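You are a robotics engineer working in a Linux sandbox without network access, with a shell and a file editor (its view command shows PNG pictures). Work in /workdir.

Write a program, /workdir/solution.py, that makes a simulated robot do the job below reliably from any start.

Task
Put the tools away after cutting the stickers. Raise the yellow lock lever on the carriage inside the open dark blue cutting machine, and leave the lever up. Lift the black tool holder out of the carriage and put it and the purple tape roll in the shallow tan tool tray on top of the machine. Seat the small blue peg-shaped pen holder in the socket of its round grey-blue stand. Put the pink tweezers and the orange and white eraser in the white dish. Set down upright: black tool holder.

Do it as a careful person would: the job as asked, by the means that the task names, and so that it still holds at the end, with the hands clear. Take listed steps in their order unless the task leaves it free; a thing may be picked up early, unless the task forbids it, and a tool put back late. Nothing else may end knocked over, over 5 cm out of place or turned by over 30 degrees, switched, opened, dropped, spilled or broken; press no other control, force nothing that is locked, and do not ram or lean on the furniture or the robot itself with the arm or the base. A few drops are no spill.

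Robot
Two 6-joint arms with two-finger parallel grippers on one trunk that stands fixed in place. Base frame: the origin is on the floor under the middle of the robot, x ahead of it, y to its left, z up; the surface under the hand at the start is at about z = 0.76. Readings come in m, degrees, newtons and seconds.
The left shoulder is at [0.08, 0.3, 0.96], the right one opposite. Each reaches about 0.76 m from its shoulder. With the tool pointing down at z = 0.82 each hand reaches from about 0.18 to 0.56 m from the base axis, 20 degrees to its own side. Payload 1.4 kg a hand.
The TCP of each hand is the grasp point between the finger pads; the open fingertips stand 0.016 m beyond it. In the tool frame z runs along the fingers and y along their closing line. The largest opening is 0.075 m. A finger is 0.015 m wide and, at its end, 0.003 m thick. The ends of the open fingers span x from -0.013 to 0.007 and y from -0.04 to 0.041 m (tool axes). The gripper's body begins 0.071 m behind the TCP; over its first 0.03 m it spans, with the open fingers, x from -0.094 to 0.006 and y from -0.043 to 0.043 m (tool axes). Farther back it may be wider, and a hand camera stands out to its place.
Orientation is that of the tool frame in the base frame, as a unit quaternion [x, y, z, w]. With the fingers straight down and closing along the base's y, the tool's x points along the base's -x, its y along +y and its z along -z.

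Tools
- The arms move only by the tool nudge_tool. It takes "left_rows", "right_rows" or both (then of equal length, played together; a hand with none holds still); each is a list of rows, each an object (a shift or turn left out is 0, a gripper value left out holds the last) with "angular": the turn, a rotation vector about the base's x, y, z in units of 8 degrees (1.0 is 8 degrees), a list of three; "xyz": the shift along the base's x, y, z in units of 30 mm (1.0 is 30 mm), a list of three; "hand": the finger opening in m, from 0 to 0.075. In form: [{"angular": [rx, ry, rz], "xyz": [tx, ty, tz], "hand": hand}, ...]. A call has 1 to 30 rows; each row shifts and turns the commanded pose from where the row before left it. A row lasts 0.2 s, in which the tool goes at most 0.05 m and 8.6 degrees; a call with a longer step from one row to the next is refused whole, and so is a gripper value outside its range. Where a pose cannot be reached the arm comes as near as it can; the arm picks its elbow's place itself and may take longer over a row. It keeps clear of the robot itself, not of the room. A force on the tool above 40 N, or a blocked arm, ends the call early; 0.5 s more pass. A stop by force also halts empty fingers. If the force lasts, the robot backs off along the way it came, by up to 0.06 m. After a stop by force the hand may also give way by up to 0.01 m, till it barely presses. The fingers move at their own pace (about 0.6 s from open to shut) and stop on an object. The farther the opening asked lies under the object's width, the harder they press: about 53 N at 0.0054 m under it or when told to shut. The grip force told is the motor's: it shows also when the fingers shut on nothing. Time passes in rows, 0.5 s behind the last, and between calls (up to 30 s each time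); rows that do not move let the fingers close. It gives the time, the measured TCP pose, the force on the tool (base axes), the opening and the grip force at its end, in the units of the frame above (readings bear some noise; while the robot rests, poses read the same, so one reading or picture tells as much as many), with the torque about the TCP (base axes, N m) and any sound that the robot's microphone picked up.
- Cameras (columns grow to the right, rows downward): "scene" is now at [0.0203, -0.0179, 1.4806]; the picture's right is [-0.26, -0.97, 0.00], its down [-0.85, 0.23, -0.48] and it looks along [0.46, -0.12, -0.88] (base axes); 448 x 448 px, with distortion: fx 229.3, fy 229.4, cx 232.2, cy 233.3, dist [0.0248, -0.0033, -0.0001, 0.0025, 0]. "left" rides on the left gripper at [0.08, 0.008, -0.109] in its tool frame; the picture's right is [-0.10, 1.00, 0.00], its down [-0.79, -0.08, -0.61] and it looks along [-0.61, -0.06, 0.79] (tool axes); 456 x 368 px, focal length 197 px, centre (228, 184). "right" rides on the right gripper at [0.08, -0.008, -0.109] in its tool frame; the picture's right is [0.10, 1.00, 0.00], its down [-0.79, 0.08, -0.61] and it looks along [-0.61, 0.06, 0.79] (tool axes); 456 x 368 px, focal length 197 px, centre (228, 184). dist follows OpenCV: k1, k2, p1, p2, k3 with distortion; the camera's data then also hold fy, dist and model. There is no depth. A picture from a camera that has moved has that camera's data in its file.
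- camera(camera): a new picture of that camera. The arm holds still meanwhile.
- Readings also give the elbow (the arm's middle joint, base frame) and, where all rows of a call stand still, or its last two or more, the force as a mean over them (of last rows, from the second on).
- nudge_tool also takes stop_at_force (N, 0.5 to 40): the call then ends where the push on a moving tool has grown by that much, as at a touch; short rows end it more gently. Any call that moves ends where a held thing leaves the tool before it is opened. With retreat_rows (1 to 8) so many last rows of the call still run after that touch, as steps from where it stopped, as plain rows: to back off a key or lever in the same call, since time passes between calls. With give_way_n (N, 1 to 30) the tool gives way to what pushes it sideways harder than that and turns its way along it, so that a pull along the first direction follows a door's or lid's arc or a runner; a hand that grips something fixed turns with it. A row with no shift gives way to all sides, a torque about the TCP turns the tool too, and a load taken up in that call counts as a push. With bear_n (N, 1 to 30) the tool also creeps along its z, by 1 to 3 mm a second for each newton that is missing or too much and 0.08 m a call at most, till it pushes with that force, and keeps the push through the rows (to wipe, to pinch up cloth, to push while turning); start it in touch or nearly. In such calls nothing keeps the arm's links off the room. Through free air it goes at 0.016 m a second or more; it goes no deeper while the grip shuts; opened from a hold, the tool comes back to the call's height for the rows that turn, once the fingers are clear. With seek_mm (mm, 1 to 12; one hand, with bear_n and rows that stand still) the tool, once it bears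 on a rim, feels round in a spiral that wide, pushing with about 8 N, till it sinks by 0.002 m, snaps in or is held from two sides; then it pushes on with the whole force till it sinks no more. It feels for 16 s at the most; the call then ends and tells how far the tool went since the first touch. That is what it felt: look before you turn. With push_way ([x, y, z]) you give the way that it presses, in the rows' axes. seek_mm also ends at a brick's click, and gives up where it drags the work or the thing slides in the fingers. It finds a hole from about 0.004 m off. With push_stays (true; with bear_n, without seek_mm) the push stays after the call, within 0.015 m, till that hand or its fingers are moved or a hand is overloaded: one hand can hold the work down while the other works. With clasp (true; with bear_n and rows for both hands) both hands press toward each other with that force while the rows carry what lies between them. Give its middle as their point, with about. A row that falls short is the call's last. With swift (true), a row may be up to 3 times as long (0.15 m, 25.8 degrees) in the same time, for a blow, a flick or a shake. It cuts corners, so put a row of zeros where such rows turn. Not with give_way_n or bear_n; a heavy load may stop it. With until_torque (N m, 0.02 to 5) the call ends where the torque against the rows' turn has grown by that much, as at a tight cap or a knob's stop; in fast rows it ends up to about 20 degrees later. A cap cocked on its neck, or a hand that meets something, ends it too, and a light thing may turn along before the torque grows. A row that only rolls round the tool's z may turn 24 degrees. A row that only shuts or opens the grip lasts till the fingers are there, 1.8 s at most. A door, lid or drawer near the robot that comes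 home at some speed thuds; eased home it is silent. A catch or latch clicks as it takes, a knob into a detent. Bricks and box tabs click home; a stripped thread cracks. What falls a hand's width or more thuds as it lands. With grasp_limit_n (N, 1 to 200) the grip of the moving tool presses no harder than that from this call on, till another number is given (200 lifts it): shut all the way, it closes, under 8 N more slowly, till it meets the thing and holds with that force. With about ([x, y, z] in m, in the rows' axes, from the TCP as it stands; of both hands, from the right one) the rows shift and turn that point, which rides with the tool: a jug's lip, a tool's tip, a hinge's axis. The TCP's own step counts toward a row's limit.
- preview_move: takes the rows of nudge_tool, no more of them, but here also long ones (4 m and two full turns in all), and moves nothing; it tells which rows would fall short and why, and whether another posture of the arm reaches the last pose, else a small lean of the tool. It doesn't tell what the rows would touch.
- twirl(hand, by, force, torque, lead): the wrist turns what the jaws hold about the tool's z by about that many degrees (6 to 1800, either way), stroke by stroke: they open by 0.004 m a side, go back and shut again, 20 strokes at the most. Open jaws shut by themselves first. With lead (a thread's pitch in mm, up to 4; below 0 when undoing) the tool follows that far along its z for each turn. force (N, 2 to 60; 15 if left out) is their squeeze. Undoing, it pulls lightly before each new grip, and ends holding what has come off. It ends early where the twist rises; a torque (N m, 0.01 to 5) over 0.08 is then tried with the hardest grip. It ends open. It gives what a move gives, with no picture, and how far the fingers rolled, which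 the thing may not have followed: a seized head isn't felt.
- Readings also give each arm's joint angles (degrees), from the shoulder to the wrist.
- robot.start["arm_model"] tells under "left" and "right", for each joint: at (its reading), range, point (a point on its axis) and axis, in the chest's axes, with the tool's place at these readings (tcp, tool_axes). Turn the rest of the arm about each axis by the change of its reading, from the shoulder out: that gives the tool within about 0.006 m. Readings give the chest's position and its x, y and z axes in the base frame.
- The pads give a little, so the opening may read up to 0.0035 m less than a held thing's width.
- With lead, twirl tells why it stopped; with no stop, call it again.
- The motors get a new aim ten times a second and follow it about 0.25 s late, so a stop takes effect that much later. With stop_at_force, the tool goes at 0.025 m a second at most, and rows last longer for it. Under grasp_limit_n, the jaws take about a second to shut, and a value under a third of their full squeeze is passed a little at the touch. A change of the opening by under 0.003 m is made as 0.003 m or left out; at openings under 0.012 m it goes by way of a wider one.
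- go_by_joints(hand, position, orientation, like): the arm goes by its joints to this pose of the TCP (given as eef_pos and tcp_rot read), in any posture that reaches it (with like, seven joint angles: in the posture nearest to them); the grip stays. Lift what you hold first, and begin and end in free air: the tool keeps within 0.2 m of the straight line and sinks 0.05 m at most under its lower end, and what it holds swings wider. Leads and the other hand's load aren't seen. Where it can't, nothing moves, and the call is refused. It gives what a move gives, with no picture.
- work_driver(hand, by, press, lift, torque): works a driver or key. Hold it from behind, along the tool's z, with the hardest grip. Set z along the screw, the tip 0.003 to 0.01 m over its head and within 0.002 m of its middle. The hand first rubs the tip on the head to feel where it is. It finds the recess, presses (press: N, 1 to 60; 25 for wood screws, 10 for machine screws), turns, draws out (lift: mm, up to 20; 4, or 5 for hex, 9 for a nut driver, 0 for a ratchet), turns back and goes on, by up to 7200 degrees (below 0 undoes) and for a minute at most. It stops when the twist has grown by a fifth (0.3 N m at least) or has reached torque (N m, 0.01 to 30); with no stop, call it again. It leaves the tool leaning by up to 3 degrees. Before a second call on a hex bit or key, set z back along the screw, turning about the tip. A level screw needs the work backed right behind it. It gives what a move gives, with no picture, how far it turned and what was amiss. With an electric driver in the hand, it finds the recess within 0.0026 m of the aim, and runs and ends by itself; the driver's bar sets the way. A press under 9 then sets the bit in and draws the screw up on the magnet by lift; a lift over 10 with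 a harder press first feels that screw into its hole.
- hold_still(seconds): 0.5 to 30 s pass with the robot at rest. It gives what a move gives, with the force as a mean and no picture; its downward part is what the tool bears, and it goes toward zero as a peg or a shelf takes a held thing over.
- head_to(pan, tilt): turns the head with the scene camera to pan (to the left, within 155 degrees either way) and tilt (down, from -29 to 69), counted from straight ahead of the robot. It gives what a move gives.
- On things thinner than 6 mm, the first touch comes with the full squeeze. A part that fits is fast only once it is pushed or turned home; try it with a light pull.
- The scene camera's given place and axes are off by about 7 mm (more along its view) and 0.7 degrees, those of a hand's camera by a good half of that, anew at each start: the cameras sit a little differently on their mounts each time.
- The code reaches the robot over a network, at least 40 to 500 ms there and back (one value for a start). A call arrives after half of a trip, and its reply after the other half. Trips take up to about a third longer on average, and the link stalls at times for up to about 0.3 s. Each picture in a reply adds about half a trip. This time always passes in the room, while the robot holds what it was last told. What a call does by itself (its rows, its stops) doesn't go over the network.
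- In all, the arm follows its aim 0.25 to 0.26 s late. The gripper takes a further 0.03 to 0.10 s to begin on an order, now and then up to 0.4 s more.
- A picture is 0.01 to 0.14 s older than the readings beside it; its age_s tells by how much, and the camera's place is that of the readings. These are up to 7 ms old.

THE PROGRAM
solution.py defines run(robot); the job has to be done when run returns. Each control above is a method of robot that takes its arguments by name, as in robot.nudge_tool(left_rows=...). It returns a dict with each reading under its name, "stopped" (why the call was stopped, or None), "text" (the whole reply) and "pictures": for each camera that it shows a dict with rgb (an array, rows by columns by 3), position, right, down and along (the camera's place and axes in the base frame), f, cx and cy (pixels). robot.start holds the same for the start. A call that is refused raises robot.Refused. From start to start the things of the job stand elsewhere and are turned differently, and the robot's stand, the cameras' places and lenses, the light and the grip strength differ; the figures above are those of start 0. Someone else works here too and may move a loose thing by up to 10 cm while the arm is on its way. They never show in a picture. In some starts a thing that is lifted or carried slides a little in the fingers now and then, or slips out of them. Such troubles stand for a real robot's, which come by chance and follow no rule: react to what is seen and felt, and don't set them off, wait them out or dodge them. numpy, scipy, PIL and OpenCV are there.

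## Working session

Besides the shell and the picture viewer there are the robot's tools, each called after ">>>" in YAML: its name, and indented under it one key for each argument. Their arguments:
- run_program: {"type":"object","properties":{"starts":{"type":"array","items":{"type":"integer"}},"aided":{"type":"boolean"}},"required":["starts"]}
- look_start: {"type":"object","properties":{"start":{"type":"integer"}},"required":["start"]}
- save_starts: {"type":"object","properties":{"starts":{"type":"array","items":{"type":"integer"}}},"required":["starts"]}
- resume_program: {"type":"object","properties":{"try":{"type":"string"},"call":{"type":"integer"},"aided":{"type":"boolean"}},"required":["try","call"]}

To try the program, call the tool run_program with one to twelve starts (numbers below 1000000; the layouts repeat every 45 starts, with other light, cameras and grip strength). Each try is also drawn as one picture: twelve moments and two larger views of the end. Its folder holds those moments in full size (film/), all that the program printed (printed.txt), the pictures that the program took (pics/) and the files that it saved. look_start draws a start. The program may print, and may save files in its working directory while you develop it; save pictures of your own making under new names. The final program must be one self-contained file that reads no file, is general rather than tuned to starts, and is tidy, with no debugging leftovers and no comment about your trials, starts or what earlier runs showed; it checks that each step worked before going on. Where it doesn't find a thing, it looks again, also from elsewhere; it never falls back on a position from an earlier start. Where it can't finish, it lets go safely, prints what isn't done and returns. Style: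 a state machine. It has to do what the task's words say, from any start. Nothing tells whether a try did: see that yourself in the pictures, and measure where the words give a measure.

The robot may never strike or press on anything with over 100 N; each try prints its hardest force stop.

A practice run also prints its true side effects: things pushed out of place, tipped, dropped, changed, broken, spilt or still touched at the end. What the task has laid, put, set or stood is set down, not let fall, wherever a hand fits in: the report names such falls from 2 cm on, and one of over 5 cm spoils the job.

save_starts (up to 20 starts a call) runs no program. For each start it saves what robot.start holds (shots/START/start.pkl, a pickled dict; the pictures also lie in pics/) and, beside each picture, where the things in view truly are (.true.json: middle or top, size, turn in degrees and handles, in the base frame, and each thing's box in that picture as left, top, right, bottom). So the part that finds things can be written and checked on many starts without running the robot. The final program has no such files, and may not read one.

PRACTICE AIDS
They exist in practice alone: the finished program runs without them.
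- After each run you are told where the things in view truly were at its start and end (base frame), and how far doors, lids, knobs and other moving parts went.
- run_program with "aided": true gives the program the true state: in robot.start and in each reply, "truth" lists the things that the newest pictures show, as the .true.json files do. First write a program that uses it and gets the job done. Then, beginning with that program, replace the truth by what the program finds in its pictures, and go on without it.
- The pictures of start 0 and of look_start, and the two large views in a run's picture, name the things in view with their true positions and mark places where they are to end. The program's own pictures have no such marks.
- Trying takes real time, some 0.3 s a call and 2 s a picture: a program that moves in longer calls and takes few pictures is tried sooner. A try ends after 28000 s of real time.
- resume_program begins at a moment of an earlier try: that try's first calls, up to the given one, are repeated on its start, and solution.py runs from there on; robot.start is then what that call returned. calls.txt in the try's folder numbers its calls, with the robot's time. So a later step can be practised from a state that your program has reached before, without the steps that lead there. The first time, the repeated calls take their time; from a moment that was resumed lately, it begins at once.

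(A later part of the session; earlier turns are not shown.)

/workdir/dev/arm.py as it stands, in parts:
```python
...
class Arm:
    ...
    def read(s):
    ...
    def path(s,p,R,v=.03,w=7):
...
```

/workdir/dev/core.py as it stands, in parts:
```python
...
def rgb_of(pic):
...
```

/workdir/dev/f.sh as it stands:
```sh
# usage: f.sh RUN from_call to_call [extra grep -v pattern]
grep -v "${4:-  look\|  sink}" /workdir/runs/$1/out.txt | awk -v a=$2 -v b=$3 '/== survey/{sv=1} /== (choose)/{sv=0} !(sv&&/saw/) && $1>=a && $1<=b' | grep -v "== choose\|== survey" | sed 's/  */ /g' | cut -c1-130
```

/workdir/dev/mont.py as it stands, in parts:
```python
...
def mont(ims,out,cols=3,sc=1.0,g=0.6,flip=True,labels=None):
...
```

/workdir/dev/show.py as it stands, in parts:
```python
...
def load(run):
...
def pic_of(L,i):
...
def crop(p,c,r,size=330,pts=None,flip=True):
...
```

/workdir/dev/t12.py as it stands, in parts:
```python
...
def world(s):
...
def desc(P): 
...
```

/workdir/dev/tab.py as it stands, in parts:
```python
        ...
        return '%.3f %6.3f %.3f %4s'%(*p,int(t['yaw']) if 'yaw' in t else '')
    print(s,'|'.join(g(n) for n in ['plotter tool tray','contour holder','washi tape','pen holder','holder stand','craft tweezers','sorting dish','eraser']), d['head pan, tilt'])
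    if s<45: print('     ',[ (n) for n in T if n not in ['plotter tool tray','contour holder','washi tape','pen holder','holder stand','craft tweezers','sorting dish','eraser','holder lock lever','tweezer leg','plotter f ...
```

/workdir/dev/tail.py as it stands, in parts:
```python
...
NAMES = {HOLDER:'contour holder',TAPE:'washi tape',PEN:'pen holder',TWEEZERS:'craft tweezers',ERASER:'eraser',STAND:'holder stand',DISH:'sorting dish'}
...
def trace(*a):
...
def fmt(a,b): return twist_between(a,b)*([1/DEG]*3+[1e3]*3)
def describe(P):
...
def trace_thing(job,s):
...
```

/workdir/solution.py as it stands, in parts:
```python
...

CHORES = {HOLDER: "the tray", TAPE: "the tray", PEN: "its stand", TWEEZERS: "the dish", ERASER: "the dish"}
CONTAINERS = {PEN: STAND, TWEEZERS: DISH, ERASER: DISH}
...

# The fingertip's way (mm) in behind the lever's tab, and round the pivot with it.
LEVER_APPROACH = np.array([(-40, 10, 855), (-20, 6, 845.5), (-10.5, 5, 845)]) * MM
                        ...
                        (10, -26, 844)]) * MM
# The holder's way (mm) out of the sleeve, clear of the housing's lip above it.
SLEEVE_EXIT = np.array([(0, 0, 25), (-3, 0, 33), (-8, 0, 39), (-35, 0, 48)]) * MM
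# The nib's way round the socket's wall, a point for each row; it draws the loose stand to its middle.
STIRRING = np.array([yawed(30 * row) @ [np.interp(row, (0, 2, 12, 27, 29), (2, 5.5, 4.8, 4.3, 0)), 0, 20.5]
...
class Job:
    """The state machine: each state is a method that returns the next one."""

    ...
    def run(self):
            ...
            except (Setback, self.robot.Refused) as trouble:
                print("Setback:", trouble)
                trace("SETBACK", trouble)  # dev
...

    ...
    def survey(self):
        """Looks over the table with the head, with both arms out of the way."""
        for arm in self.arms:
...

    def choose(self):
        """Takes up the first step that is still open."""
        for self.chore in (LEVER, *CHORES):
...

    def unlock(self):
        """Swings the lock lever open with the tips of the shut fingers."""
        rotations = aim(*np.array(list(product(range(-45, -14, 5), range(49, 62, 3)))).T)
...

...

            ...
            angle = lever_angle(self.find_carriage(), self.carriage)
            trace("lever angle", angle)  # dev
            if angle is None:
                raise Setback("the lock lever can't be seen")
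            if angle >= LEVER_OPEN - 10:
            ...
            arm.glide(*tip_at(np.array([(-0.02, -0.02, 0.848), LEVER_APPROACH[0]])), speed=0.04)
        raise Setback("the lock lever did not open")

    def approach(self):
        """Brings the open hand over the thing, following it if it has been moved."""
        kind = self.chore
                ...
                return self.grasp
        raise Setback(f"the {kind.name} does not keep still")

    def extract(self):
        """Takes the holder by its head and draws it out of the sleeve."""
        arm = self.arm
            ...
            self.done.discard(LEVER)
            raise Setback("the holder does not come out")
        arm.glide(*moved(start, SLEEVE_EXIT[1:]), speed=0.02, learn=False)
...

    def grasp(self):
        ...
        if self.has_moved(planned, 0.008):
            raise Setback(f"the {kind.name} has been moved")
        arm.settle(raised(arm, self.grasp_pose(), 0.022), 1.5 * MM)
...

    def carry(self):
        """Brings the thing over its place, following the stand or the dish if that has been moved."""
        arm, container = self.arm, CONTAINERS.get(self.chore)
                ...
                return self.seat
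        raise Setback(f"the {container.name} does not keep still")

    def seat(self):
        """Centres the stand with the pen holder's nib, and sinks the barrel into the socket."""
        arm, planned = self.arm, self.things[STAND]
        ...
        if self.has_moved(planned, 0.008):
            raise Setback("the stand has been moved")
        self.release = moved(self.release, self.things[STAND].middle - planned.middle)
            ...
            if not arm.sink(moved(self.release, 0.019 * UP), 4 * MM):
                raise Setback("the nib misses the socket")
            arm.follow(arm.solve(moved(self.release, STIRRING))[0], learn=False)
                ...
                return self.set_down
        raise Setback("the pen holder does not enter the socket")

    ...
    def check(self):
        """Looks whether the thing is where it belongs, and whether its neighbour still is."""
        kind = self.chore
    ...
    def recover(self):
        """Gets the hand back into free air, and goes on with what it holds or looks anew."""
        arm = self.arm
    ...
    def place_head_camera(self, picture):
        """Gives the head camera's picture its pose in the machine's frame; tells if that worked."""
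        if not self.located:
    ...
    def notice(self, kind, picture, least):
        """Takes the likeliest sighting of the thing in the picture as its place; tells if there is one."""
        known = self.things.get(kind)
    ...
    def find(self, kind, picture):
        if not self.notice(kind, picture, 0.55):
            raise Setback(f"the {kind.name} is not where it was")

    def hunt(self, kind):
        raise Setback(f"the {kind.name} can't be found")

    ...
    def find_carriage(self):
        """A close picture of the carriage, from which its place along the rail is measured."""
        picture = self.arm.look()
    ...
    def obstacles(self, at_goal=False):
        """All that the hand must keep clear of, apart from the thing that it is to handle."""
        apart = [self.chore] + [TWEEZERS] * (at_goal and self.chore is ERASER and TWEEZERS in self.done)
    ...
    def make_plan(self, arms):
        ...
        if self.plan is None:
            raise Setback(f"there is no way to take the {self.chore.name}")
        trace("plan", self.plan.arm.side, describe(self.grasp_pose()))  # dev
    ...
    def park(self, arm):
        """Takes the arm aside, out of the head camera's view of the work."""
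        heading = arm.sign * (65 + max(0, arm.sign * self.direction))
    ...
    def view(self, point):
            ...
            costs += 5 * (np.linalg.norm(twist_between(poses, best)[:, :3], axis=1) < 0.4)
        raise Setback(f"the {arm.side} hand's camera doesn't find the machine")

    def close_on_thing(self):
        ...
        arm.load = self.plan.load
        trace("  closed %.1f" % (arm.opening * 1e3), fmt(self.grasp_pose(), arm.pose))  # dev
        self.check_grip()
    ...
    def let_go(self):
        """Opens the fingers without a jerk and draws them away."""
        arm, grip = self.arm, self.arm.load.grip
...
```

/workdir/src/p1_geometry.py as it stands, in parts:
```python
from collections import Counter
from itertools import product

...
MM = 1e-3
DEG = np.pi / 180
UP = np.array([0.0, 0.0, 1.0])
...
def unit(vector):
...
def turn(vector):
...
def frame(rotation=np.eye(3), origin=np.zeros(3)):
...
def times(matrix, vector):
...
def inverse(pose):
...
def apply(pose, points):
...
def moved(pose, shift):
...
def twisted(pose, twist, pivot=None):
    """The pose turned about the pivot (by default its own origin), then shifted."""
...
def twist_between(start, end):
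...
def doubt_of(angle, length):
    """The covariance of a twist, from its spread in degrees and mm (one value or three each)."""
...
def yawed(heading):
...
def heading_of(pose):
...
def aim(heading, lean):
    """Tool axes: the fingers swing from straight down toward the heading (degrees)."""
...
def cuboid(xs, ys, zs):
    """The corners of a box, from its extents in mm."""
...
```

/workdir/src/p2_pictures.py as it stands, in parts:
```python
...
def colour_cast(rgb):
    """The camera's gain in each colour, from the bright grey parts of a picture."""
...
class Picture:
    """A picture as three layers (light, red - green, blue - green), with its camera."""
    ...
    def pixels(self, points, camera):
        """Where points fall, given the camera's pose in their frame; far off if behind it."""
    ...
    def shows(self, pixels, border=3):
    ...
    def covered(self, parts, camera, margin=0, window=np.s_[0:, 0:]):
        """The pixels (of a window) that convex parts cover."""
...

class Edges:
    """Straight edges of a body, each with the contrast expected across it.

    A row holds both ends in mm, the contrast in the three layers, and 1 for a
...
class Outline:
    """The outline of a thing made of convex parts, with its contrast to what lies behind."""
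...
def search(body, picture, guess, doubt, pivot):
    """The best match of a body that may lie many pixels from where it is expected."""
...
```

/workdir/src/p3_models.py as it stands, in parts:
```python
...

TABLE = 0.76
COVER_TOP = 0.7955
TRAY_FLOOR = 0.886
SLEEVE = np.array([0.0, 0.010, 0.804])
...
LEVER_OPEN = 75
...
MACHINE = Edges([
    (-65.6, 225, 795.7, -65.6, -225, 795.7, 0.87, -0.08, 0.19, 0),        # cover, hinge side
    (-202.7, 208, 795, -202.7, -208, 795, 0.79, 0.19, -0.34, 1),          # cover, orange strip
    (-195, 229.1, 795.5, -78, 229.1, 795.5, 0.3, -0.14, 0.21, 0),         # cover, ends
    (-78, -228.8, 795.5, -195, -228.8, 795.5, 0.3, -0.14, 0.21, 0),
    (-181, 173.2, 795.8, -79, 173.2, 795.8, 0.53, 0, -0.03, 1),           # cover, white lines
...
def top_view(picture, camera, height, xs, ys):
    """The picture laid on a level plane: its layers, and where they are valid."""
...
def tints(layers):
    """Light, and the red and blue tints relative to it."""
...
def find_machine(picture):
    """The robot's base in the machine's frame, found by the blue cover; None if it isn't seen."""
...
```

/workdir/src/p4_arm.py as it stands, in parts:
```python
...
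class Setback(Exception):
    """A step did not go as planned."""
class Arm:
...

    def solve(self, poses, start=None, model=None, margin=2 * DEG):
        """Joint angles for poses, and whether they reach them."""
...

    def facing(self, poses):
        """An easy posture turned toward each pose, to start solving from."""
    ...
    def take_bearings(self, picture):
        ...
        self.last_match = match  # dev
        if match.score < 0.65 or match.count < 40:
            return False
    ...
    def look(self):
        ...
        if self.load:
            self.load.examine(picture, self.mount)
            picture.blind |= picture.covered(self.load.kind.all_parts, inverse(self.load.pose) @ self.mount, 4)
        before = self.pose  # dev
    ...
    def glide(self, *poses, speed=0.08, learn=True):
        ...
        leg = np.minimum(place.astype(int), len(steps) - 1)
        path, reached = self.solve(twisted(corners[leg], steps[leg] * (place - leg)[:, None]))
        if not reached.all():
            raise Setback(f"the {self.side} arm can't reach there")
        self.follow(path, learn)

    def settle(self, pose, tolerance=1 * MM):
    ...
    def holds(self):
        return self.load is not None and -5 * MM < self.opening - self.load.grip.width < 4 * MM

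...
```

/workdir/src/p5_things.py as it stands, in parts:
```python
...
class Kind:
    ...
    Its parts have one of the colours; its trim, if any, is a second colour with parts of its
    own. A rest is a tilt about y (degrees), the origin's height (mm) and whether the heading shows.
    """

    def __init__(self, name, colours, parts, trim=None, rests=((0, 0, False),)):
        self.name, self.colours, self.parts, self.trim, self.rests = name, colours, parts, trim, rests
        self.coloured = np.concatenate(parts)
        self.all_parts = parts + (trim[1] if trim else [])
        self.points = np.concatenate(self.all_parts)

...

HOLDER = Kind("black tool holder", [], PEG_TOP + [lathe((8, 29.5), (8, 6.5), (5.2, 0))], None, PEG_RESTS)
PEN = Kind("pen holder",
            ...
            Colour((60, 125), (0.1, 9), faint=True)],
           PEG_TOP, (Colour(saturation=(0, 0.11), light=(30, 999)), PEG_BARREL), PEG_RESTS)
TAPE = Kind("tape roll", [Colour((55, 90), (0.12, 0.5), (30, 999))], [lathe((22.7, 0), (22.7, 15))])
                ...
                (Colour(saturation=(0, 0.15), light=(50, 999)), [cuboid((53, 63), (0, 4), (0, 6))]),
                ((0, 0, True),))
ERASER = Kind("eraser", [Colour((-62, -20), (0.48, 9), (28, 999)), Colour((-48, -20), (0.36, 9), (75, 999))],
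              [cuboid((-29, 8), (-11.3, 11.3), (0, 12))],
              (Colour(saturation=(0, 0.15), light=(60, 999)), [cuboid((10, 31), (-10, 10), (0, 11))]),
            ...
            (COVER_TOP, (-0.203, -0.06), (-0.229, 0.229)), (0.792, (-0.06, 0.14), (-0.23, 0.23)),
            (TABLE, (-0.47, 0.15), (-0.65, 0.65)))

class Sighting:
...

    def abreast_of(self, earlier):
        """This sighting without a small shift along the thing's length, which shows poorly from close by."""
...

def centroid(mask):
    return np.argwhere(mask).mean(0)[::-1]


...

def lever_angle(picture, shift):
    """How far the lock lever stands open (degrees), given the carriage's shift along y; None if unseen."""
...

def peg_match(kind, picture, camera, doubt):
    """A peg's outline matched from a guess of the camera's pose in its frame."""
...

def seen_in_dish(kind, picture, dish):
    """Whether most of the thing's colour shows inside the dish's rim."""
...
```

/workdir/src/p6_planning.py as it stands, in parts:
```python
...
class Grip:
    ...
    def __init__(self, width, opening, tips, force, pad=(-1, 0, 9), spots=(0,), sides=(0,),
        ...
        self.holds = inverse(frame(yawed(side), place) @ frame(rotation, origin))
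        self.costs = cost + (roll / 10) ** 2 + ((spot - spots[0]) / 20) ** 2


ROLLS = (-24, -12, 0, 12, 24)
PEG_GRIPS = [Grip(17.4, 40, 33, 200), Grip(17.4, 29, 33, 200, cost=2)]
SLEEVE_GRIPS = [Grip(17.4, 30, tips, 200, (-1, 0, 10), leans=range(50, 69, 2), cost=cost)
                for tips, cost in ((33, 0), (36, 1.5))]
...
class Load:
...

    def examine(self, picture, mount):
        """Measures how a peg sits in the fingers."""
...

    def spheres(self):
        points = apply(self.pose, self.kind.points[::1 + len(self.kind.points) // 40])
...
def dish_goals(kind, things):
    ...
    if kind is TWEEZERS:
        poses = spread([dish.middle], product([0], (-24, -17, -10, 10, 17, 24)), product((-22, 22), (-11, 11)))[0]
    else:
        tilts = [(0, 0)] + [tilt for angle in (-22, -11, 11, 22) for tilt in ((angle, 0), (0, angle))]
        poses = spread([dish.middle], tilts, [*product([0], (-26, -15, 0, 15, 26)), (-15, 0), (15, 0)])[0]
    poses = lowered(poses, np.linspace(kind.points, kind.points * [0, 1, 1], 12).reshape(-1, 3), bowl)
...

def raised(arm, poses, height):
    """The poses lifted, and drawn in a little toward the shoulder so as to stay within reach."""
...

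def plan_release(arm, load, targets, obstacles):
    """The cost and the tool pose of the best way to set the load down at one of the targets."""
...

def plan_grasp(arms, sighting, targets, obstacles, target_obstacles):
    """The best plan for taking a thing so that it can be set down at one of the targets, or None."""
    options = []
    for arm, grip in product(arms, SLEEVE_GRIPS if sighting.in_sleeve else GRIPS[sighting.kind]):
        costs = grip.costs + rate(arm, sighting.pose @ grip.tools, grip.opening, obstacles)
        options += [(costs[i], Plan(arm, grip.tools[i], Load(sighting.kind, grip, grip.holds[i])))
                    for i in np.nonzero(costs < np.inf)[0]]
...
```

```bash
cd /workdir; python dev/show.py 014_start4 0 218 222 227 233; cp view/a.png view/b.png; python - <<'EOF'
import pickle
L=pickle.load(open('/workdir/runs/014_start4/log.pkl','rb'))
for i in range(227,236):
    n,kw,o=L[i]
    print(i,n,o.get('stopped'),o.get('right_gripper_width'),o.get('right_gripper_force'),o.get('right_eef_pos'),[(t.get('centre'),t.get('yaw'),t.get('tilt')) for t in o.get('truth',[]) if t['name']=='eraser'])
print(L[232][1],L[232][2]['text'][:600])
EOF
grep "closed\|SETB" runs/014_start4/out.txt | tail -12 | cut -c1-100
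```

```text
227 camera None None None None [([0.269, -0.457, 0.766], 80.0, 0)]
228 nudge_tool None 0.0418 0.0 [0.2663, -0.4667, 0.801] [([0.269, -0.457, 0.766], 80.0, 0)]
229 nudge_tool None 0.0418 0.0 [0.2671, -0.4683, 0.7845] [([0.269, -0.457, 0.766], 80.0, 0)]
230 nudge_tool None 0.0418 0.0 [0.2661, -0.4668, 0.7774] [([0.269, -0.457, 0.766], 80.0, 0)]
231 nudge_tool None 0.0418 0.1 [0.2659, -0.4672, 0.7772] [([0.269, -0.457, 0.766], 80.0, 0)]
232 nudge_tool None 0.0366 16.1 [0.2681, -0.4686, 0.777] [([0.269, -0.457, 0.766], 80.0, 0)]
233 camera None None None None [([0.269, -0.457, 0.766], 80.0, 0)]
234 nudge_tool None 0.0 3.3 [0.2693, -0.4641, 0.8069] [([0.269, -0.457, 0.766], 80.0, 0)]
235 nudge_tool None 0.0 2.7 [0.1543, -0.5724, 1.0005] [([0.269, -0.457, 0.766], 80.0, 0)]
{'right_rows': [{'hand': 0.0}, {}], 'grasp_limit_n': 20} t: 459.9
left_eef_pos: [0.1792, 0.5614, 1.0015]
left_tcp_rot: [-0.534, 0.84, 0.049, 0.078]
left_ft_force: [0.2, 0.8, -0.1]
left_mean force: [0.49, 0.52, -0.03]
left_ft_torque: [-0.01, 0.05, 0.01]
left_gripper_width: 0.0744
left_gripper_force: 0.1
left_joint angles: [-65.5, 3.3, 0.0, 95.4, 70.7, 89.8, -0.6]
left_elbow: [0.0749, 0.3322, 1.2241]
right_eef_pos: [0.2681, -0.4686, 0.777]
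right_tcp_rot: [0.765, 0.614, -0.147, 0.128]
right_ft_force: [-3.0, 1.8, 7.0]
right_mean force: [-3.57, 1.97, 7.04]
right_ft_torque: [-0.16, -0.43, 0.08]
right_gripper_width: 0.0366
right_gripper_force: 16.1
right_j
232  460   closed 36.6 [-0.  -0.2 -0.2 -0.4  0.2 -1.6]
232  460 SETBACK the eraser is not in the fingers
251  502   closed 37.7 [ 0.1 -0.2 -0.1  0.6  0.  -2.2]
251  502 SETBACK the eraser is not in the fingers
272  547   closed 38.5 [-0.2 -0.1  0.2  1.   0.5 -2.4]
272  547 SETBACK the eraser is not in the fingers
291  589   closed 40.3 [-0.1 -0.1 -0.1  0.9  0.4 -2.4]
291  589 SETBACK the eraser is not in the fingers
310  632   closed 38.9 [ 0.   0.1  0.1  0.3  0.8 -2.6]
310  632 SETBACK the eraser is not in the fingers
335  681   closed 41.1 [ 0.   0.1  0.   0.9  0.  -2.8]
335  681 SETBACK the eraser is not in the fingers
```

View /workdir/view/b.png

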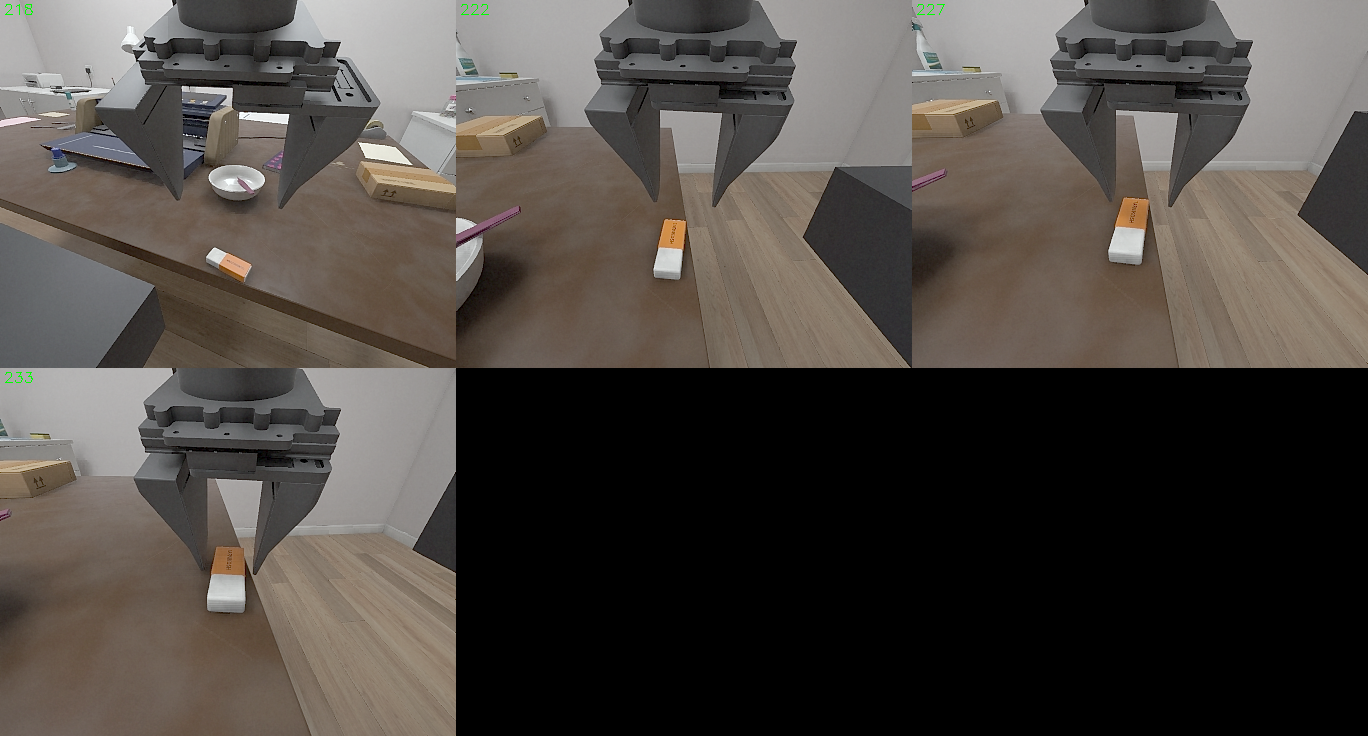

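```bash
cd /workdir; n=$(grep -m1 "approach pen" runs/014_start2/out.txt | awk '{print $1}'); dev/f.sh 014_start2 $n $((n+24)) "sink" | head -32; echo; n=$(grep -m1 "approach tape" runs/014_start12/out.txt | awk '{print $1}'); dev/f.sh 014_start12 $n 183 "sink\|recover" | head -36
```

```text
181 356 == approach pen holder
181 356 plan left -93/33
183 367 travelled -75/22 [-197.8 314.6 930. ] [-0.4 0. 0.1 0.5 -0.1 1.4]
184 367 look left True 0.91 89 [ 0.1 -0.3 0.1 0.6 0.8 0.4]
184 367 saw pen holder 0.88 [-180 259 772] hd 87 LYING err [-0.3 -0.2]
185 370 travelled -93/33 [-182.5 292.3 843.6] [ 0.1 -0.1 -0. -0.7 0.7 -1.2]
187 371 look left True 0.84 78 [-0.1 -0.3 -0.1 -0.3 -0.5 0.4]
187 371 saw pen holder 0.92 [-180 258 772] hd 87 LYING err [-0.2 -1.1]
187 371 == grasp pen holder
189 373 look left True 0.70 62 [-0.1 -0.3 -0.1 0.7 -1.6 -0.4]
189 373 saw pen holder 0.76 [-179 257 772] hd 87 LYING err [ 0.7 -2.2]
194 380 closing [-0.3 -0.2 0.1 0.3 -0.6 0.5]
195 381 closed 16.3 [-0.2 -0.2 0.1 -0. -0.3 0.2]
196 384 == carry pen holder
198 391 travelled 160/-40 [-244.9 111.2 863.8] [-0.3 0.6 0. -1.4 -1.2 1.2]
199 391 load err [-3.7 0.7 1.2] tilt est 0.7 true 1 w 16.3
199 391 in hand 0.00 0 [0. 0. 0. 0. 0. 0.]
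199 391 look left True 1.00 127 [ 0.4 -0.4 0.4 2.8 -0.1 1.2]
199 391 not seen stand None
199 391 SETBACK the stand is not where it was
199 391 == recover pen holder
200 394 == carry pen holder
201 395 travelled 160/-40 [-244.9 111.2 863.8] [-0.2 0.2 -0. -1. -0.6 1.1]
202 395 load err [-0.4 -0.1 2.1] tilt est 0.3 true 1 w 16.3
202 395 in hand 0.00 0 [0. 0. 0. 0. 0. 0.]
202 395 look left True 1.00 126 [-0. -0.1 -0. -0.1 -0.1 0. ]
202 395 not seen stand None
202 395 SETBACK the stand is not where it was
202 395 == recover pen holder
203 397 == carry pen holder
204 399 travelled 160/-40 [-244.9 111.2 863.8] [-0.5 0.1 0.1 0.6 0.6 1.8]
205 399 load err [1.9 0.3 1.8] tilt est 0.5 true 1 w 16.3

145 327 == approach tape roll
145 327 plan left -20/53
146 335 travelled -0/34 [-236.1 449.6 930. ] [ 0. 0.4 -0.1 1.3 -0.5 -1.5]
148 337 look left True 0.97 101 [-0.6 0.2 0.1 -1.9 -3.1 -1. ]
148 337 saw tape roll 0.94 [-174 452 768] hd 0 err [2. 1.5]
149 340 travelled -20/53 [-192.5 449.8 836.7] [ 0. 0.4 0.1 0.8 -1.5 0.3]
151 341 look left False 0.52 50 [0. 0. 0. 0. 0. 0.]
151 341 saw tape roll 0.91 [-173 455 768] hd 0 err [3. 5.2]
151 341 == grasp tape roll
153 344 look left True 0.76 70 [-0.3 0. 0. -1.1 -0.2 -0.8]
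153 344 saw tape roll 0.95 [-175 456 768] hd 0 err [0.6 5.6]
160 355 closing [-0.2 0.1 -0. -0.6 0.1 -1.1]
161 358 closed 44.5 [-0.3 -0.5 -0. 0.5 0.5 -1. ]
162 361 == carry tape roll
163 367 travelled -10/79 [ 51. 163.4 942.6] [ 0.1 0.1 -0.3 -0.8 -2.1 3.4]
164 367 load err [ 7. -2.7 1. ] tilt est 25.9 true 25 w 44.5
164 367 look left True 0.92 84 [-0.1 0.2 0.2 -0.5 2.4 -1. ]
164 367 == set_down tape roll
172 382 == check tape roll
172 382 SETBACK the left arm can't reach there
177 394 == approach tape roll
177 394 SETBACK there is no way to take the tape roll
180 398 == approach tape roll
180 398 SETBACK there is no way to take the tape roll
183 403 == approach tape roll
183 403 SETBACK there is no way to take the tape roll
183 403 SETBACK the left arm can't reach there
183 403 SETBACK the left arm can't reach there
183 403 SETBACK the left arm can't reach there
183 403 SETBACK the left arm can't reach there
183 403 SETBACK the left arm can't reach there
183 403 SETBACK the left arm can't reach there
183 403 SETBACK the left arm can't reach there
183 403 SETBACK the left arm can't reach there
183 403 cpu 13
183 403 last contour holder [ 1. 11. 829.] 0
```

```bash
cd /workdir; cat > dev/t17.py <<'EOF'
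from show import *
# crops round a thing with its colour masks: RUN kindname calls...
L=load(sys.argv[1]); kind=[k for k in NAMES if k.name.startswith(sys.argv[2])][0]; I=[]; lab=[]
for a in sys.argv[3:]:
    p,e=pic_of(L,int(a)); t=[t for t in L[int(a)][2]['truth'] if t['name']==NAMES[kind] and 'centre' in t]
    raw=L[int(a)][2]['pictures'][L[int(a)][1]['camera']]; q=Picture(raw,1); c=q.pixels(np.array(t[0]['centre']),q.pose); r=max(14,q.focal[0]*.06/np.linalg.norm(q.pose[:3,3]-t[0]['centre']))
    I.append(crop(p,c,r,size=220,flip=False)); lab.append(a)
    l,rd,bl=tints(cv2.GaussianBlur(p.layers,(0,0),.8)); m=kind.colours[0].mask(p)
    k=2*r/220; I.append(np.dstack([cv2.warpAffine(m.astype('uint8')*255,np.array([[k,0,c[0]-r],[0,k,c[1]-r]]),(220,220),flags=cv2.INTER_NEAREST|cv2.WARP_INVERSE_MAP)]*3)); lab.append('mask')
    print(a,'cast',colour_cast(raw['rgb']))
mont(I,'/workdir/view/a.png',6,1,g=1,flip=False,labels=lab)
EOF
python dev/t17.py 014_start25 tape 11 13 15; cp view/a.png view/b.png; python dev/show.py 014_start25 0 11 15 17
```

```text
Traceback (most recent call last):
  File "/workdir/dev/t17.py", line 6, in <module>
    raw=L[int(a)][2]['pictures'][L[int(a)][1]['camera']]; q=Picture(raw,1); c=q.pixels(np.array(t[0]['centre']),q.pose); r=max(14,q.focal[0]*.06/np.linalg.norm(q.pose[:3,3]-t[0]['centre']))
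                                                                                                ~^^^
IndexError: list index out of range
```

View /workdir/view/b.png

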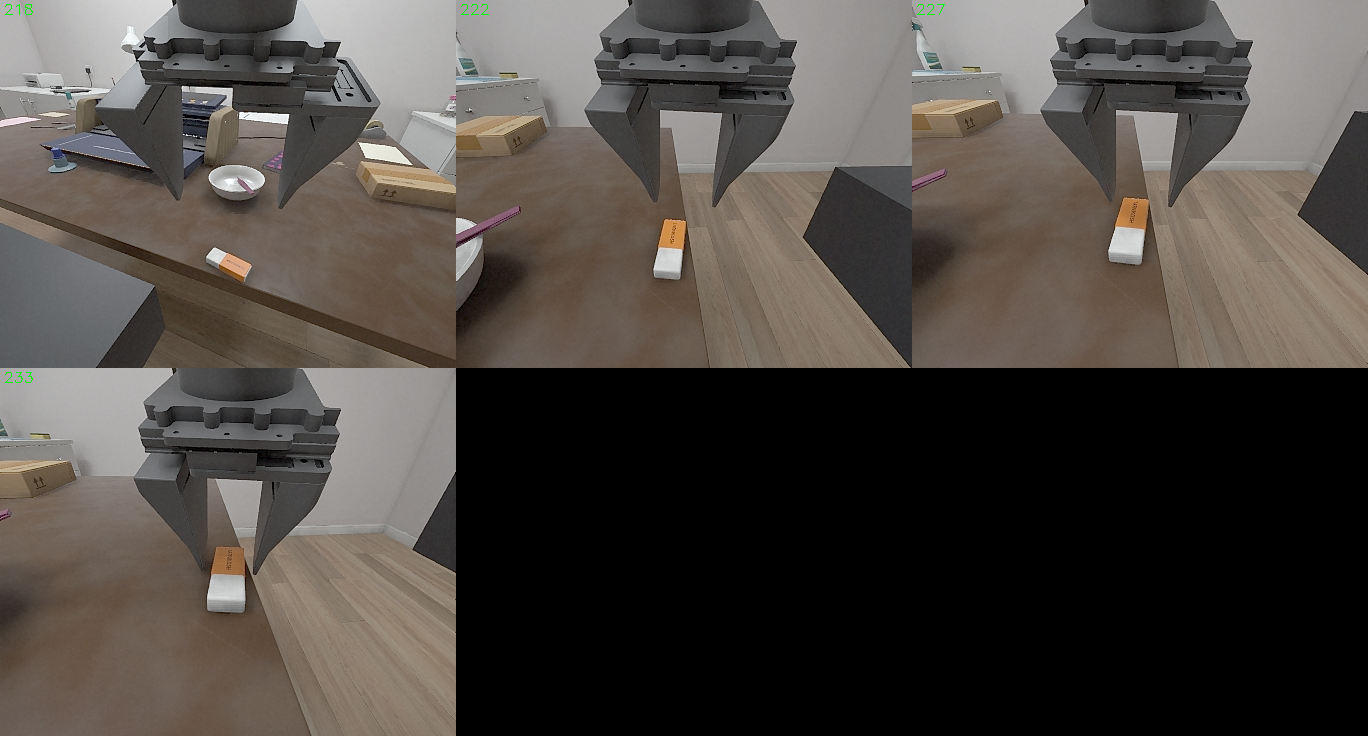

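View /workdir/view/a.png

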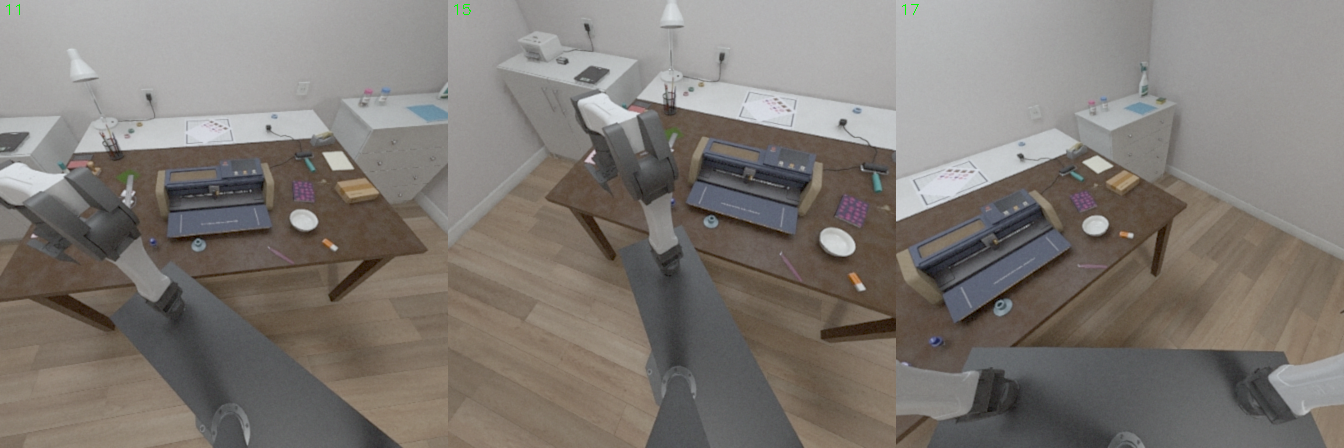

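```bash
cd /workdir; cat > dev/t18.py <<'EOF'
from show import *
I=[];lab=[]
for run,calls in (('014_start26',(206,245,242)),('014_start4',(218,))):
    L=load(run); h=[t for o in L if isinstance(o[2],dict) for t in o[2].get('truth',[]) if t['name']=='craft plotter' and 'centre' in t][0]
    M=frame(yawed(h['yaw']+90),np.array([*h['centre'][:2],0])-yawed(h['yaw']+90)@[.032,0,0])
    for a in calls:
        p,e=pic_of(L,a); d=[t for o in L[:a+1] for t in o[2].get('truth',[]) if t['name']=='sorting dish' and 'centre' in t][-1]
        c=apply(inverse(M),d['centre']); I.append(crop(p,p.pixels(c,p.pose),197*.085/np.linalg.norm(p.pose[:3,3]-c))); lab.append(str(a))
for run in ('014_start26','014_start4','014_start12','014_start25'):
    L=load(run); i=[i for i,x in enumerate(L) if x[0]=='camera' and x[1]['camera']=='scene'][0]; p,_=pic_of(L,i); base=find_machine(p)
    cam=search(MACHINE,p,base@p.pose,doubt_of(.7,8),SLEEVE).camera
    lay,v=top_view(p,cam,TABLE,np.arange(-.3,-.465,-.0005),np.linspace(.6,-.6,330)); p.layers=lay; a=(255*(rgb_of(p)/255)**.6).astype('uint8'); a[156,::4]=(0,255,0); I.append(a[:330]); lab.append(run)
mont(I,'/workdir/view/a.png',4,1,g=1,flip=False,labels=lab)
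print(L[0][2]['arm_model']['left']['range'])
EOF
python dev/t18.py
```

```text
[[-148.0, 173.0], [-88.0, 118.0], [0.0, 0.0], [2.0, 175.0], [-88.0, 88.0], [2.0, 178.0], [-118.0, 118.0]]
```

View /workdir/view/a.png

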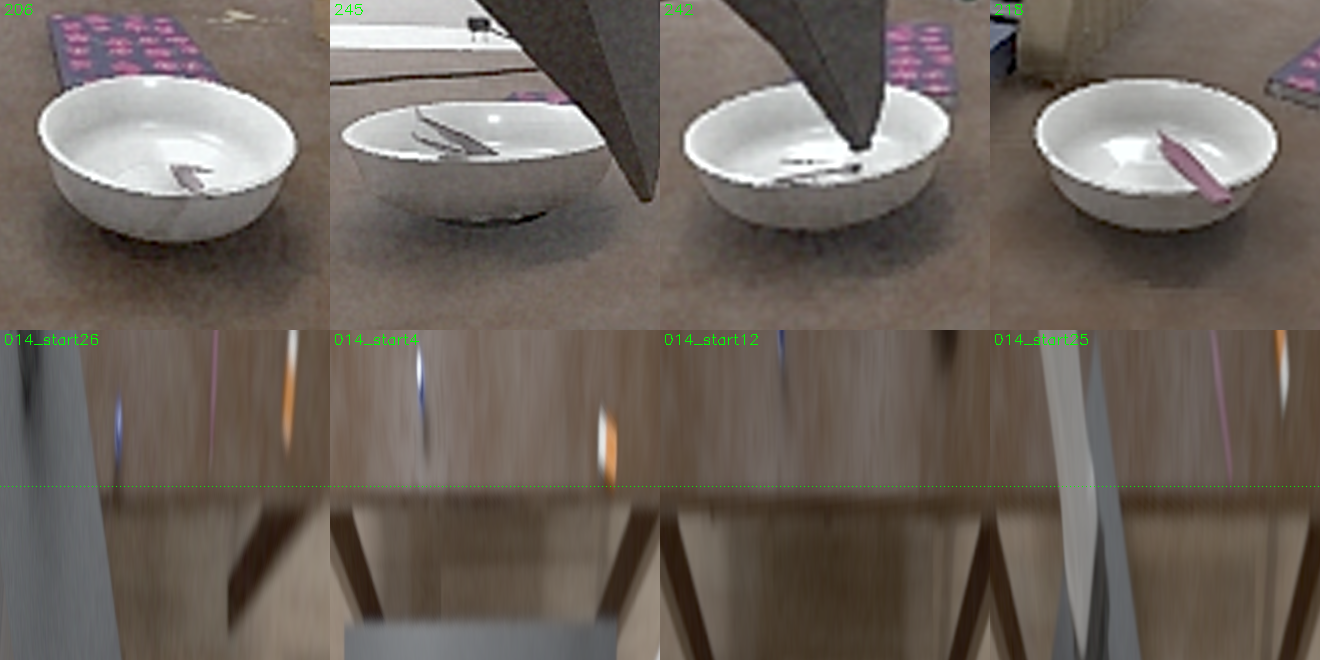

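```bash
cd /workdir; cat dev/truth.py; cat dev/t12.py; ls shots | wc -l
```

```text
import json,pickle,numpy as np,glob
def layout(s):
    T={}
    for k in (s%45,s%45+45):
        for f in glob.glob(f'/workdir/shots/{k}/pics/*.true.json'):
            for t in json.load(open(f))['things']:
                if 'centre' in t or t['name'] not in T: T[t['name']]=t
    return T
def machine(T):
    h=T['contour holder']; a=np.radians(h['yaw']+90); c,s=np.cos(a),np.sin(a)
    M=np.eye(4); M[:2,:2]=[[c,-s],[s,c]]; M[:2,3]=np.array(h['centre'][:2])-M[:2,:2]@[0,.01]
    return M
from core import *
import time,types
K={'contour holder':HOLDER,'washi tape':TAPE,'pen holder':PEN,'craft tweezers':TWEEZERS,'eraser':ERASER,'holder stand':STAND,'sorting dish':DISH}
def world(s):
    T=layout(s); B=inverse(machine(T)); S=pickle.load(open(f'/workdir/shots/{s}/start.pkl','rb')); r=types.SimpleNamespace(start=S); A=[Arm(r,h) for h in('left','right')]
    for a in A: a.base=B
    th={}
    for n,k in K.items():
        t=T.get(n,{})
        if k is STAND: th[k]=Sighting(k,frame(origin=[-.239,.1,.76]),.76,1); continue
        if 'centre' not in t: continue
        P=B@frame(yawed(t['yaw']),[*t['centre'][:2],.804 if k is HOLDER else .76])
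        if t['tilt']>45: P=P@frame(yawed(60))@frame(turn([0,73*DEG,0]),[-.024,0,.0043])
        th[k]=Sighting(k,P,.804 if k is HOLDER else .76,1)
    return A,th
def desc(P): 
    z=P[:3,2]; h=np.degrees(np.arctan2(-P[0,1],P[1,1])); l=np.degrees(np.arctan2(z[:2]@[np.cos(h*DEG),np.sin(h*DEG)],-z[2])); return '%d/%d'%(h,l)+('/r%d'%np.degrees(np.arcsin(P[2,1])) if abs(P[2,1])>.05 else '')
if __name__=='__main__':
  for s in map(int,sys.argv[1:]):
    A,th=world(s); t0=time.time(); out=[]
    for k in (HOLDER,TAPE,PEN,TWEEZERS,ERASER):
        if k not in th or (k in(TWEEZERS,ERASER) and DISH not in th): out.append('-'); continue
        obs=lambda skip:FURNITURE+[block(*b,A[0].base) for b in ROBOT_STAND]+[p for o in th.values() if o.kind not in skip for p in prisms(o)]
        G=goals(k,th); o2=obs([k]+[TWEEZERS]*(k is ERASER)); pl=plan_grasp(A,th[k],G,obs([k]),o2)
        if pl is None: out.append(k.name+' NONE'); continue
        a=pl.arm; P=th[k].pose@pl.tool; c,Q=plan_release(a,pl.load,G,o2)
        out.append('%s%d %s(%.0f)>%s(%.0f)'%(a.side[0],(SLEEVE_GRIPS if k is HOLDER else GRIPS[k]).index(pl.load.grip),desc(P),rate(a,P[None],pl.load.grip.opening,obs([k]))[0],desc(Q),c)+(' z%.0f'%((Q@pl.load.pose)[2,3]*1e3) if k in(ERASER,TWEEZERS) else '')); th[k]=Sighting(k,Q@pl.load.pose,.76,1)
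    print(s,' | '.join(out),'%.0fs'%(time.time()-t0),flush=True)
51
```

```bash
cd /workdir; cat > dev/ed.py <<'EOF'
class Ed:
    def __init__(s,n):
        import glob; s.p=glob.glob(f'/workdir/src/p{n}_*.py')[0] if isinstance(n,int) else n; s.s=open(s.p).read()
    def rep(s,a,b):
        assert s.s.count(a)==1,(s.s.count(a),a); s.s=s.s.replace(a,b); s.save(); return s
    def between(s,a,b,new):
        i=s.s.index(a); j=s.s.index(b,i) if b else len(s.s); s.s=s.s[:i]+new+s.s[j:]; s.save(); return s
    def save(s): open(s.p,'w').write(s.s)
EOF
python - <<'EOF'
import sys; sys.path.insert(0,'dev')
from ed import Ed
e=Ed(3)
e.rep("TABLE = 0.76\n","TABLE = 0.76\nTABLE_EDGE = -0.38\n")
e=Ed(4)
e.between("    def solve(self","    def facing",'''    def solve(self, poses, start=None, model=None, margin=2 * DEG, lever=0.2):
        """Joint angles for poses, and whether they reach them. The lever weighs turns against shifts."""
        angles = np.broadcast_to(self.angles if start is None else start, poses.shape[:-2] + (6,))
        low, high = self.limits + [[margin], [-margin]]
        weight = np.array([lever, lever, lever, 1, 1, 1])
        for _ in range(25):
            pose, jacobian = (model or self.as_true)(angles)[:2]
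            miss, jacobian = twist_between(pose, poses) * weight, jacobian * weight[:, None]
            if abs(miss).max() < 1e-5:
                break
            pull = times(np.swapaxes(jacobian, -1, -2), miss)
            free = np.where(pull > 0, angles < high, angles > low)
            jacobian = jacobian * free[..., None, :]
            normal = np.swapaxes(jacobian, -1, -2) @ jacobian
            damping = 2e-5 + 0.2 * np.linalg.norm(miss, axis=-1)[..., None, None] ** 2
            step = np.linalg.solve(normal + damping * np.eye(6), (pull * free)[..., None])[..., 0]
            angles = np.clip(angles + step / np.maximum(1, abs(step).max(-1, keepdims=True) / 0.4), low, high)
        return angles, np.linalg.norm(miss, axis=-1) < 0.5 * MM

    def reach(self, poses, start=None):
        """Joint angles for poses; where one is just out of reach, the tool's lean gives way."""
        angles, reached = self.solve(poses, start)
        if not reached.all():
            angles = self.solve(poses, angles, lever=0.03)[0]
            miss = twist_between(self.as_true(angles)[0], poses)
            trace("  stretch", abs(miss.reshape(-1, 6)).max(0) * ([1 / DEG] * 3 + [1e3] * 3))  # dev
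            if abs(miss[..., :3]).max() > 12 * DEG or abs(miss[..., 3:]).max() > 4 * MM:
                raise Setback(f"the {self.side} arm can't reach there")
        return angles

''')
e.rep('''        path, reached = self.solve(twisted(corners[leg], steps[leg] * (place - leg)[:, None]))
        if not reached.all():
            raise Setback(f"the {self.side} arm can't reach there")
        self.follow(path, learn)
''','''        self.follow(self.reach(twisted(corners[leg], steps[leg] * (place - leg)[:, None])), learn)
''')
e.rep("            self.load.examine(picture, self.mount)\n","")
e.rep("return self.load is not None and -5 * MM < self.opening - self.load.grip.width < 4 * MM",
      "return self.load is not None and self.load.grip.fits(self.opening)")
e.rep("if match.score < 0.65 or match.count < 40:","if match.score < 0.6 or match.count * match.score ** 2 < 25:")

e=Ed(5)
e.between("    def abreast_of","\n\ndef centroid",'''    def abreast_of(self, earlier, picture):
        """This sighting without a small shift along the view, which shows poorly from low down."""
        along = unit((self.middle - picture.pose[:3, 3]) * [1, 1, 0])
        shift = along @ (earlier.middle - self.middle)
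        return Sighting(self.kind, moved(self.pose, along * shift * (abs(shift) < 0.025)), self.floor, self.score)
''')
e.rep('''HOLDER = Kind("black tool holder", [], PEG_TOP''','''HOLDER = Kind("black tool holder", [Colour(saturation=(0, 0.1), light=(5, most)) for most in (42, 60, 85)],
              PEG_TOP''')
e.rep("(TABLE, (-0.47, 0.15), (-0.65, 0.65))","(TABLE, (TABLE_EDGE - 0.03, 0.15), (-0.65, 0.65))")

e=Ed(6)
e.rep('''        self.costs = cost + (roll / 10) ** 2 + ((spot - spots[0]) / 20) ** 2
''','''        self.costs = cost + (roll / 10) ** 2 + ((spot - spots[0]) / 20) ** 2

    def fits(self, opening):
        """Whether shut fingers with this opening have the thing between them."""
        return 0.4 * self.width < opening < self.width + 4 * MM
''')
e.between("    def examine(self","    def spheres","")
e.rep("product([0], (-24, -17, -10, 10, 17, 24)), product((-22, 22), (-11, 11)))[0]",
      "product([0], (-34, -24, -17, -10, 10, 17, 24, 34)),\n                       product((-22, 22), (-11, 11)))[0]")
e.rep("        tilts = [(0, 0)] + [tilt for angle in (-22, -11, 11, 22) for tilt in ((angle, 0), (0, angle))]\n",
      "        tilts = [*product((-22, -11, 11, 22), [0]), *product([0], (-44, -33, -22, -11, 0, 11, 22, 33, 44))]\n")
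e.rep('''def raised(arm''','''def spare_places(kind, things, arm):
    """Free places to put a thing down on the way, from which this arm can take it on."""
    spots = [(-0.29, y, TABLE) for y in np.arange(-0.24, 0.25, 0.06)]
    spots += [(-0.14, y, COVER_TOP) for y in np.arange(-0.15, 0.16, 0.06) if kind is not PEN]
    others = np.reshape([thing.middle for thing in things.values() if thing.kind is not kind], (-1, 3))
    spots = [spot for spot in spots if (np.linalg.norm(others - spot, axis=1) > 0.1).all()]
    poses = spread(spots)[0]
    away = (poses[:, :3, 3] - arm.shoulder) * [1, 1, 0]
    askew = np.cross(unit(away), poses[:, :3, 0])[:, 2] * (kind in (TWEEZERS, ERASER))
    return poses, ((np.linalg.norm(away, axis=1) - 0.45) / 0.08) ** 2 + 3 * askew ** 2


def raised(arm''')
e.rep('''def plan_release(''','''def viewpoints(arm, point, obstacles):
    """Tool poses from which the hand's camera sees the point from well above, and a cost for each."""
    heading, lean, back = np.array(list(product(range(0, 360, 15), range(10, 71, 12), (0.06, 0.12, 0.19, 0.27)))).T
    height = max(point[2] + 0.12, 0.93 if arm.oriented else 1.0)
    poses = frame(aim(heading, lean), [*point[:2], height] - yawed(heading)[:, :, 0] * back[:, None])
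    down = unit(apply(inverse(poses @ arm.mount), point))[:, 1]
    room = gaps(poses, hand_spheres(arm, 0.075), obstacles).min(1)
    return poses, (rate(arm, poses, 0.075, obstacles) + 10 * back + (np.maximum(down - 0.1, -0.1) / 0.4) ** 2
                   + 10 * (abs(down) > 0.55) + 20 * np.maximum(1 - room / 0.03, 0))


def alike(poses, pose):
    """Which of the poses are turned nearly like this one."""
    return np.linalg.norm(twist_between(poses, pose)[:, :3], axis=1) < 25 * DEG


def plan_release(''')
e.rep('''def plan_grasp(arms, sighting, targets, obstacles, target_obstacles):
    """The best plan for taking a thing so that it can be set down at one of the targets, or None."""
''','''def plan_grasp(arms, sighting, targets, obstacles, target_obstacles, failures):
    """The best plan for taking a thing so that it can be set down at one of the targets, or None.

    It shuns tool poses like those that have failed, and fingertips beyond the table's edge.
    """
''')
e.rep('''        costs = grip.costs + rate(arm, sighting.pose @ grip.tools, grip.opening, obstacles)
''','''        poses = sighting.pose @ grip.tools
        tips = apply(poses[:, None], cuboid([0], np.array([-0.5, 0.5]) * grip.opening / MM, [16]))
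        overhang = ((tips[..., 0] < TABLE_EDGE + 5 * MM) & (tips[..., 2] < TABLE + 0.01)).any(1)
        costs = (grip.costs + rate(arm, poses, grip.opening, obstacles) + 6 * overhang
                 + sum(3 * alike(poses, failure) for failure in failures))
''')
EOF
cat > src/p7_job.py <<'EOF'


# ---------------------------------------------------------------- the job

LEVER = "lever"
CHORES = {HOLDER: "the tray", TAPE: "the tray", PEN: "its stand", TWEEZERS: "the dish", ERASER: "the dish"}
CONTAINERS = {PEN: STAND, TWEEZERS: DISH, ERASER: DISH}
MOST_TRIES = 8
MOST_SETBACKS = 45

# The fingertip's way (mm) in behind the lever's tab, and round the pivot with it.
LEVER_VIEW = np.array([-48, 10, 868]) * MM
LEVER_APPROACH = np.array([(-20, 6, 845.5), (-10.5, 5, 845)]) * MM
LEVER_SWEEP = np.array([(-10, -4, 845), (-8.5, -11, 844.5), (-5.5, -17, 844), (-1, -22, 844), (5, -25, 844),
                        (10, -26, 844)]) * MM
LEVER_RETREAT = np.array([-20, -20, 848]) * MM
# The holder's way (mm) out of the sleeve, clear of the housing's lip above it.
SLEEVE_EXIT = np.array([(0, 0, 25), (-3, 0, 33), (-8, 0, 39), (-35, 0, 48)]) * MM
# The nib's way round the socket's wall, a point for each row; it draws the loose stand to its middle.
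STIRRING = np.array([yawed(30 * row) @ [np.interp(row, (0, 2, 12, 27, 29), (2, 5.5, 4.8, 4.3, 0)), 0, 20.5]
                     for row in range(30)]) * MM
# Places to look at for a thing that is missing.
LOOKOUTS = [np.array([x, y, TABLE]) for x, y in product((-0.28, -0.1), (0.42, -0.42, 0.14, -0.14))]
LOOKOUTS.append(np.array([0.07, 0.1, TRAY_FLOOR]))


def apart(one, other):
    """The level distance between two places."""
    return np.linalg.norm((one - other)[:2])


class Job:
    """The state machine: each state is a method that returns the next one."""

    def __init__(self, robot):
        self.robot = robot
        self.arms = [Arm(robot, "left"), Arm(robot, "right")]
        self.direction = robot.start["head pan, tilt"][0]
        self.located = False
        self.carriage = 0.0
        self.things, self.last_places = {HOLDER: self.holder_in_sleeve()}, {}
        self.done, self.tries, self.failures = set(), Counter(), defaultdict(list)
        self.chore = self.arm = self.plan = self.release = None

    def run(self):
        state, setbacks = self.prepare, 0
        while state:
            trace("==", state.__name__, getattr(self.chore, "name", self.chore))  # dev
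            try:
                state = state()
            except (Setback, self.robot.Refused) as trouble:
                print("Setback:", trouble)
                trace("SETBACK", trouble)  # dev
                self.tries[self.chore] += 1
                setbacks += 1
                state = self.recover if setbacks < MOST_SETBACKS else self.give_up
        self.report()

    def report(self):
        if LEVER not in self.done:
            print("Not done: raising the lock lever.")
        for kind, place in CHORES.items():
            if kind not in self.done:
                print(f"Not done: putting the {kind.name} in {place}.")

    # states

    def prepare(self):
        """Calibrates the hands' cameras against the wall."""
        for arm in self.arms:
            arm.glide(moved(arm.pose, 0.1 * UP), speed=0.15)
            for heading, lean in ((0, 60), (30 * arm.sign, 70), (-20 * arm.sign, 75)):
                arm.swing(arm.solve(frame(aim(heading, lean), [0.45, 0.33 * arm.sign, 1.1]))[0])
                if arm.calibrate_camera():
                    break
            self.park(arm)
        return self.survey

    def survey(self):
        """Looks over the table with the head, with both arms out of the way."""
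        for arm in self.arms:
            self.park(arm)
        chores = [kind for kind in CHORES if kind not in self.done]
        unseen = [kind for kind in (DISH, STAND, TAPE, ERASER, TWEEZERS, PEN)
                  if kind in chores or kind in map(CONTAINERS.get, chores)]
        for pan, tilt in ((0, 54), (-20, 48), (20, 60), (-45, 50), (45, 50)):
            if self.located and not unseen:
                break
            self.robot.head_to(pan=self.direction + pan, tilt=tilt)
            shot = self.robot.camera(camera="scene")["pictures"]["scene"]
            picture = Picture(shot, colour_cast(shot["rgb"]))
            if self.place_head_camera(picture):
                unseen = [kind for kind in unseen if not self.notice(kind, picture) and kind not in self.things]
        return self.choose if self.located else None

    def choose(self):
        """Takes up the first step that is still open."""
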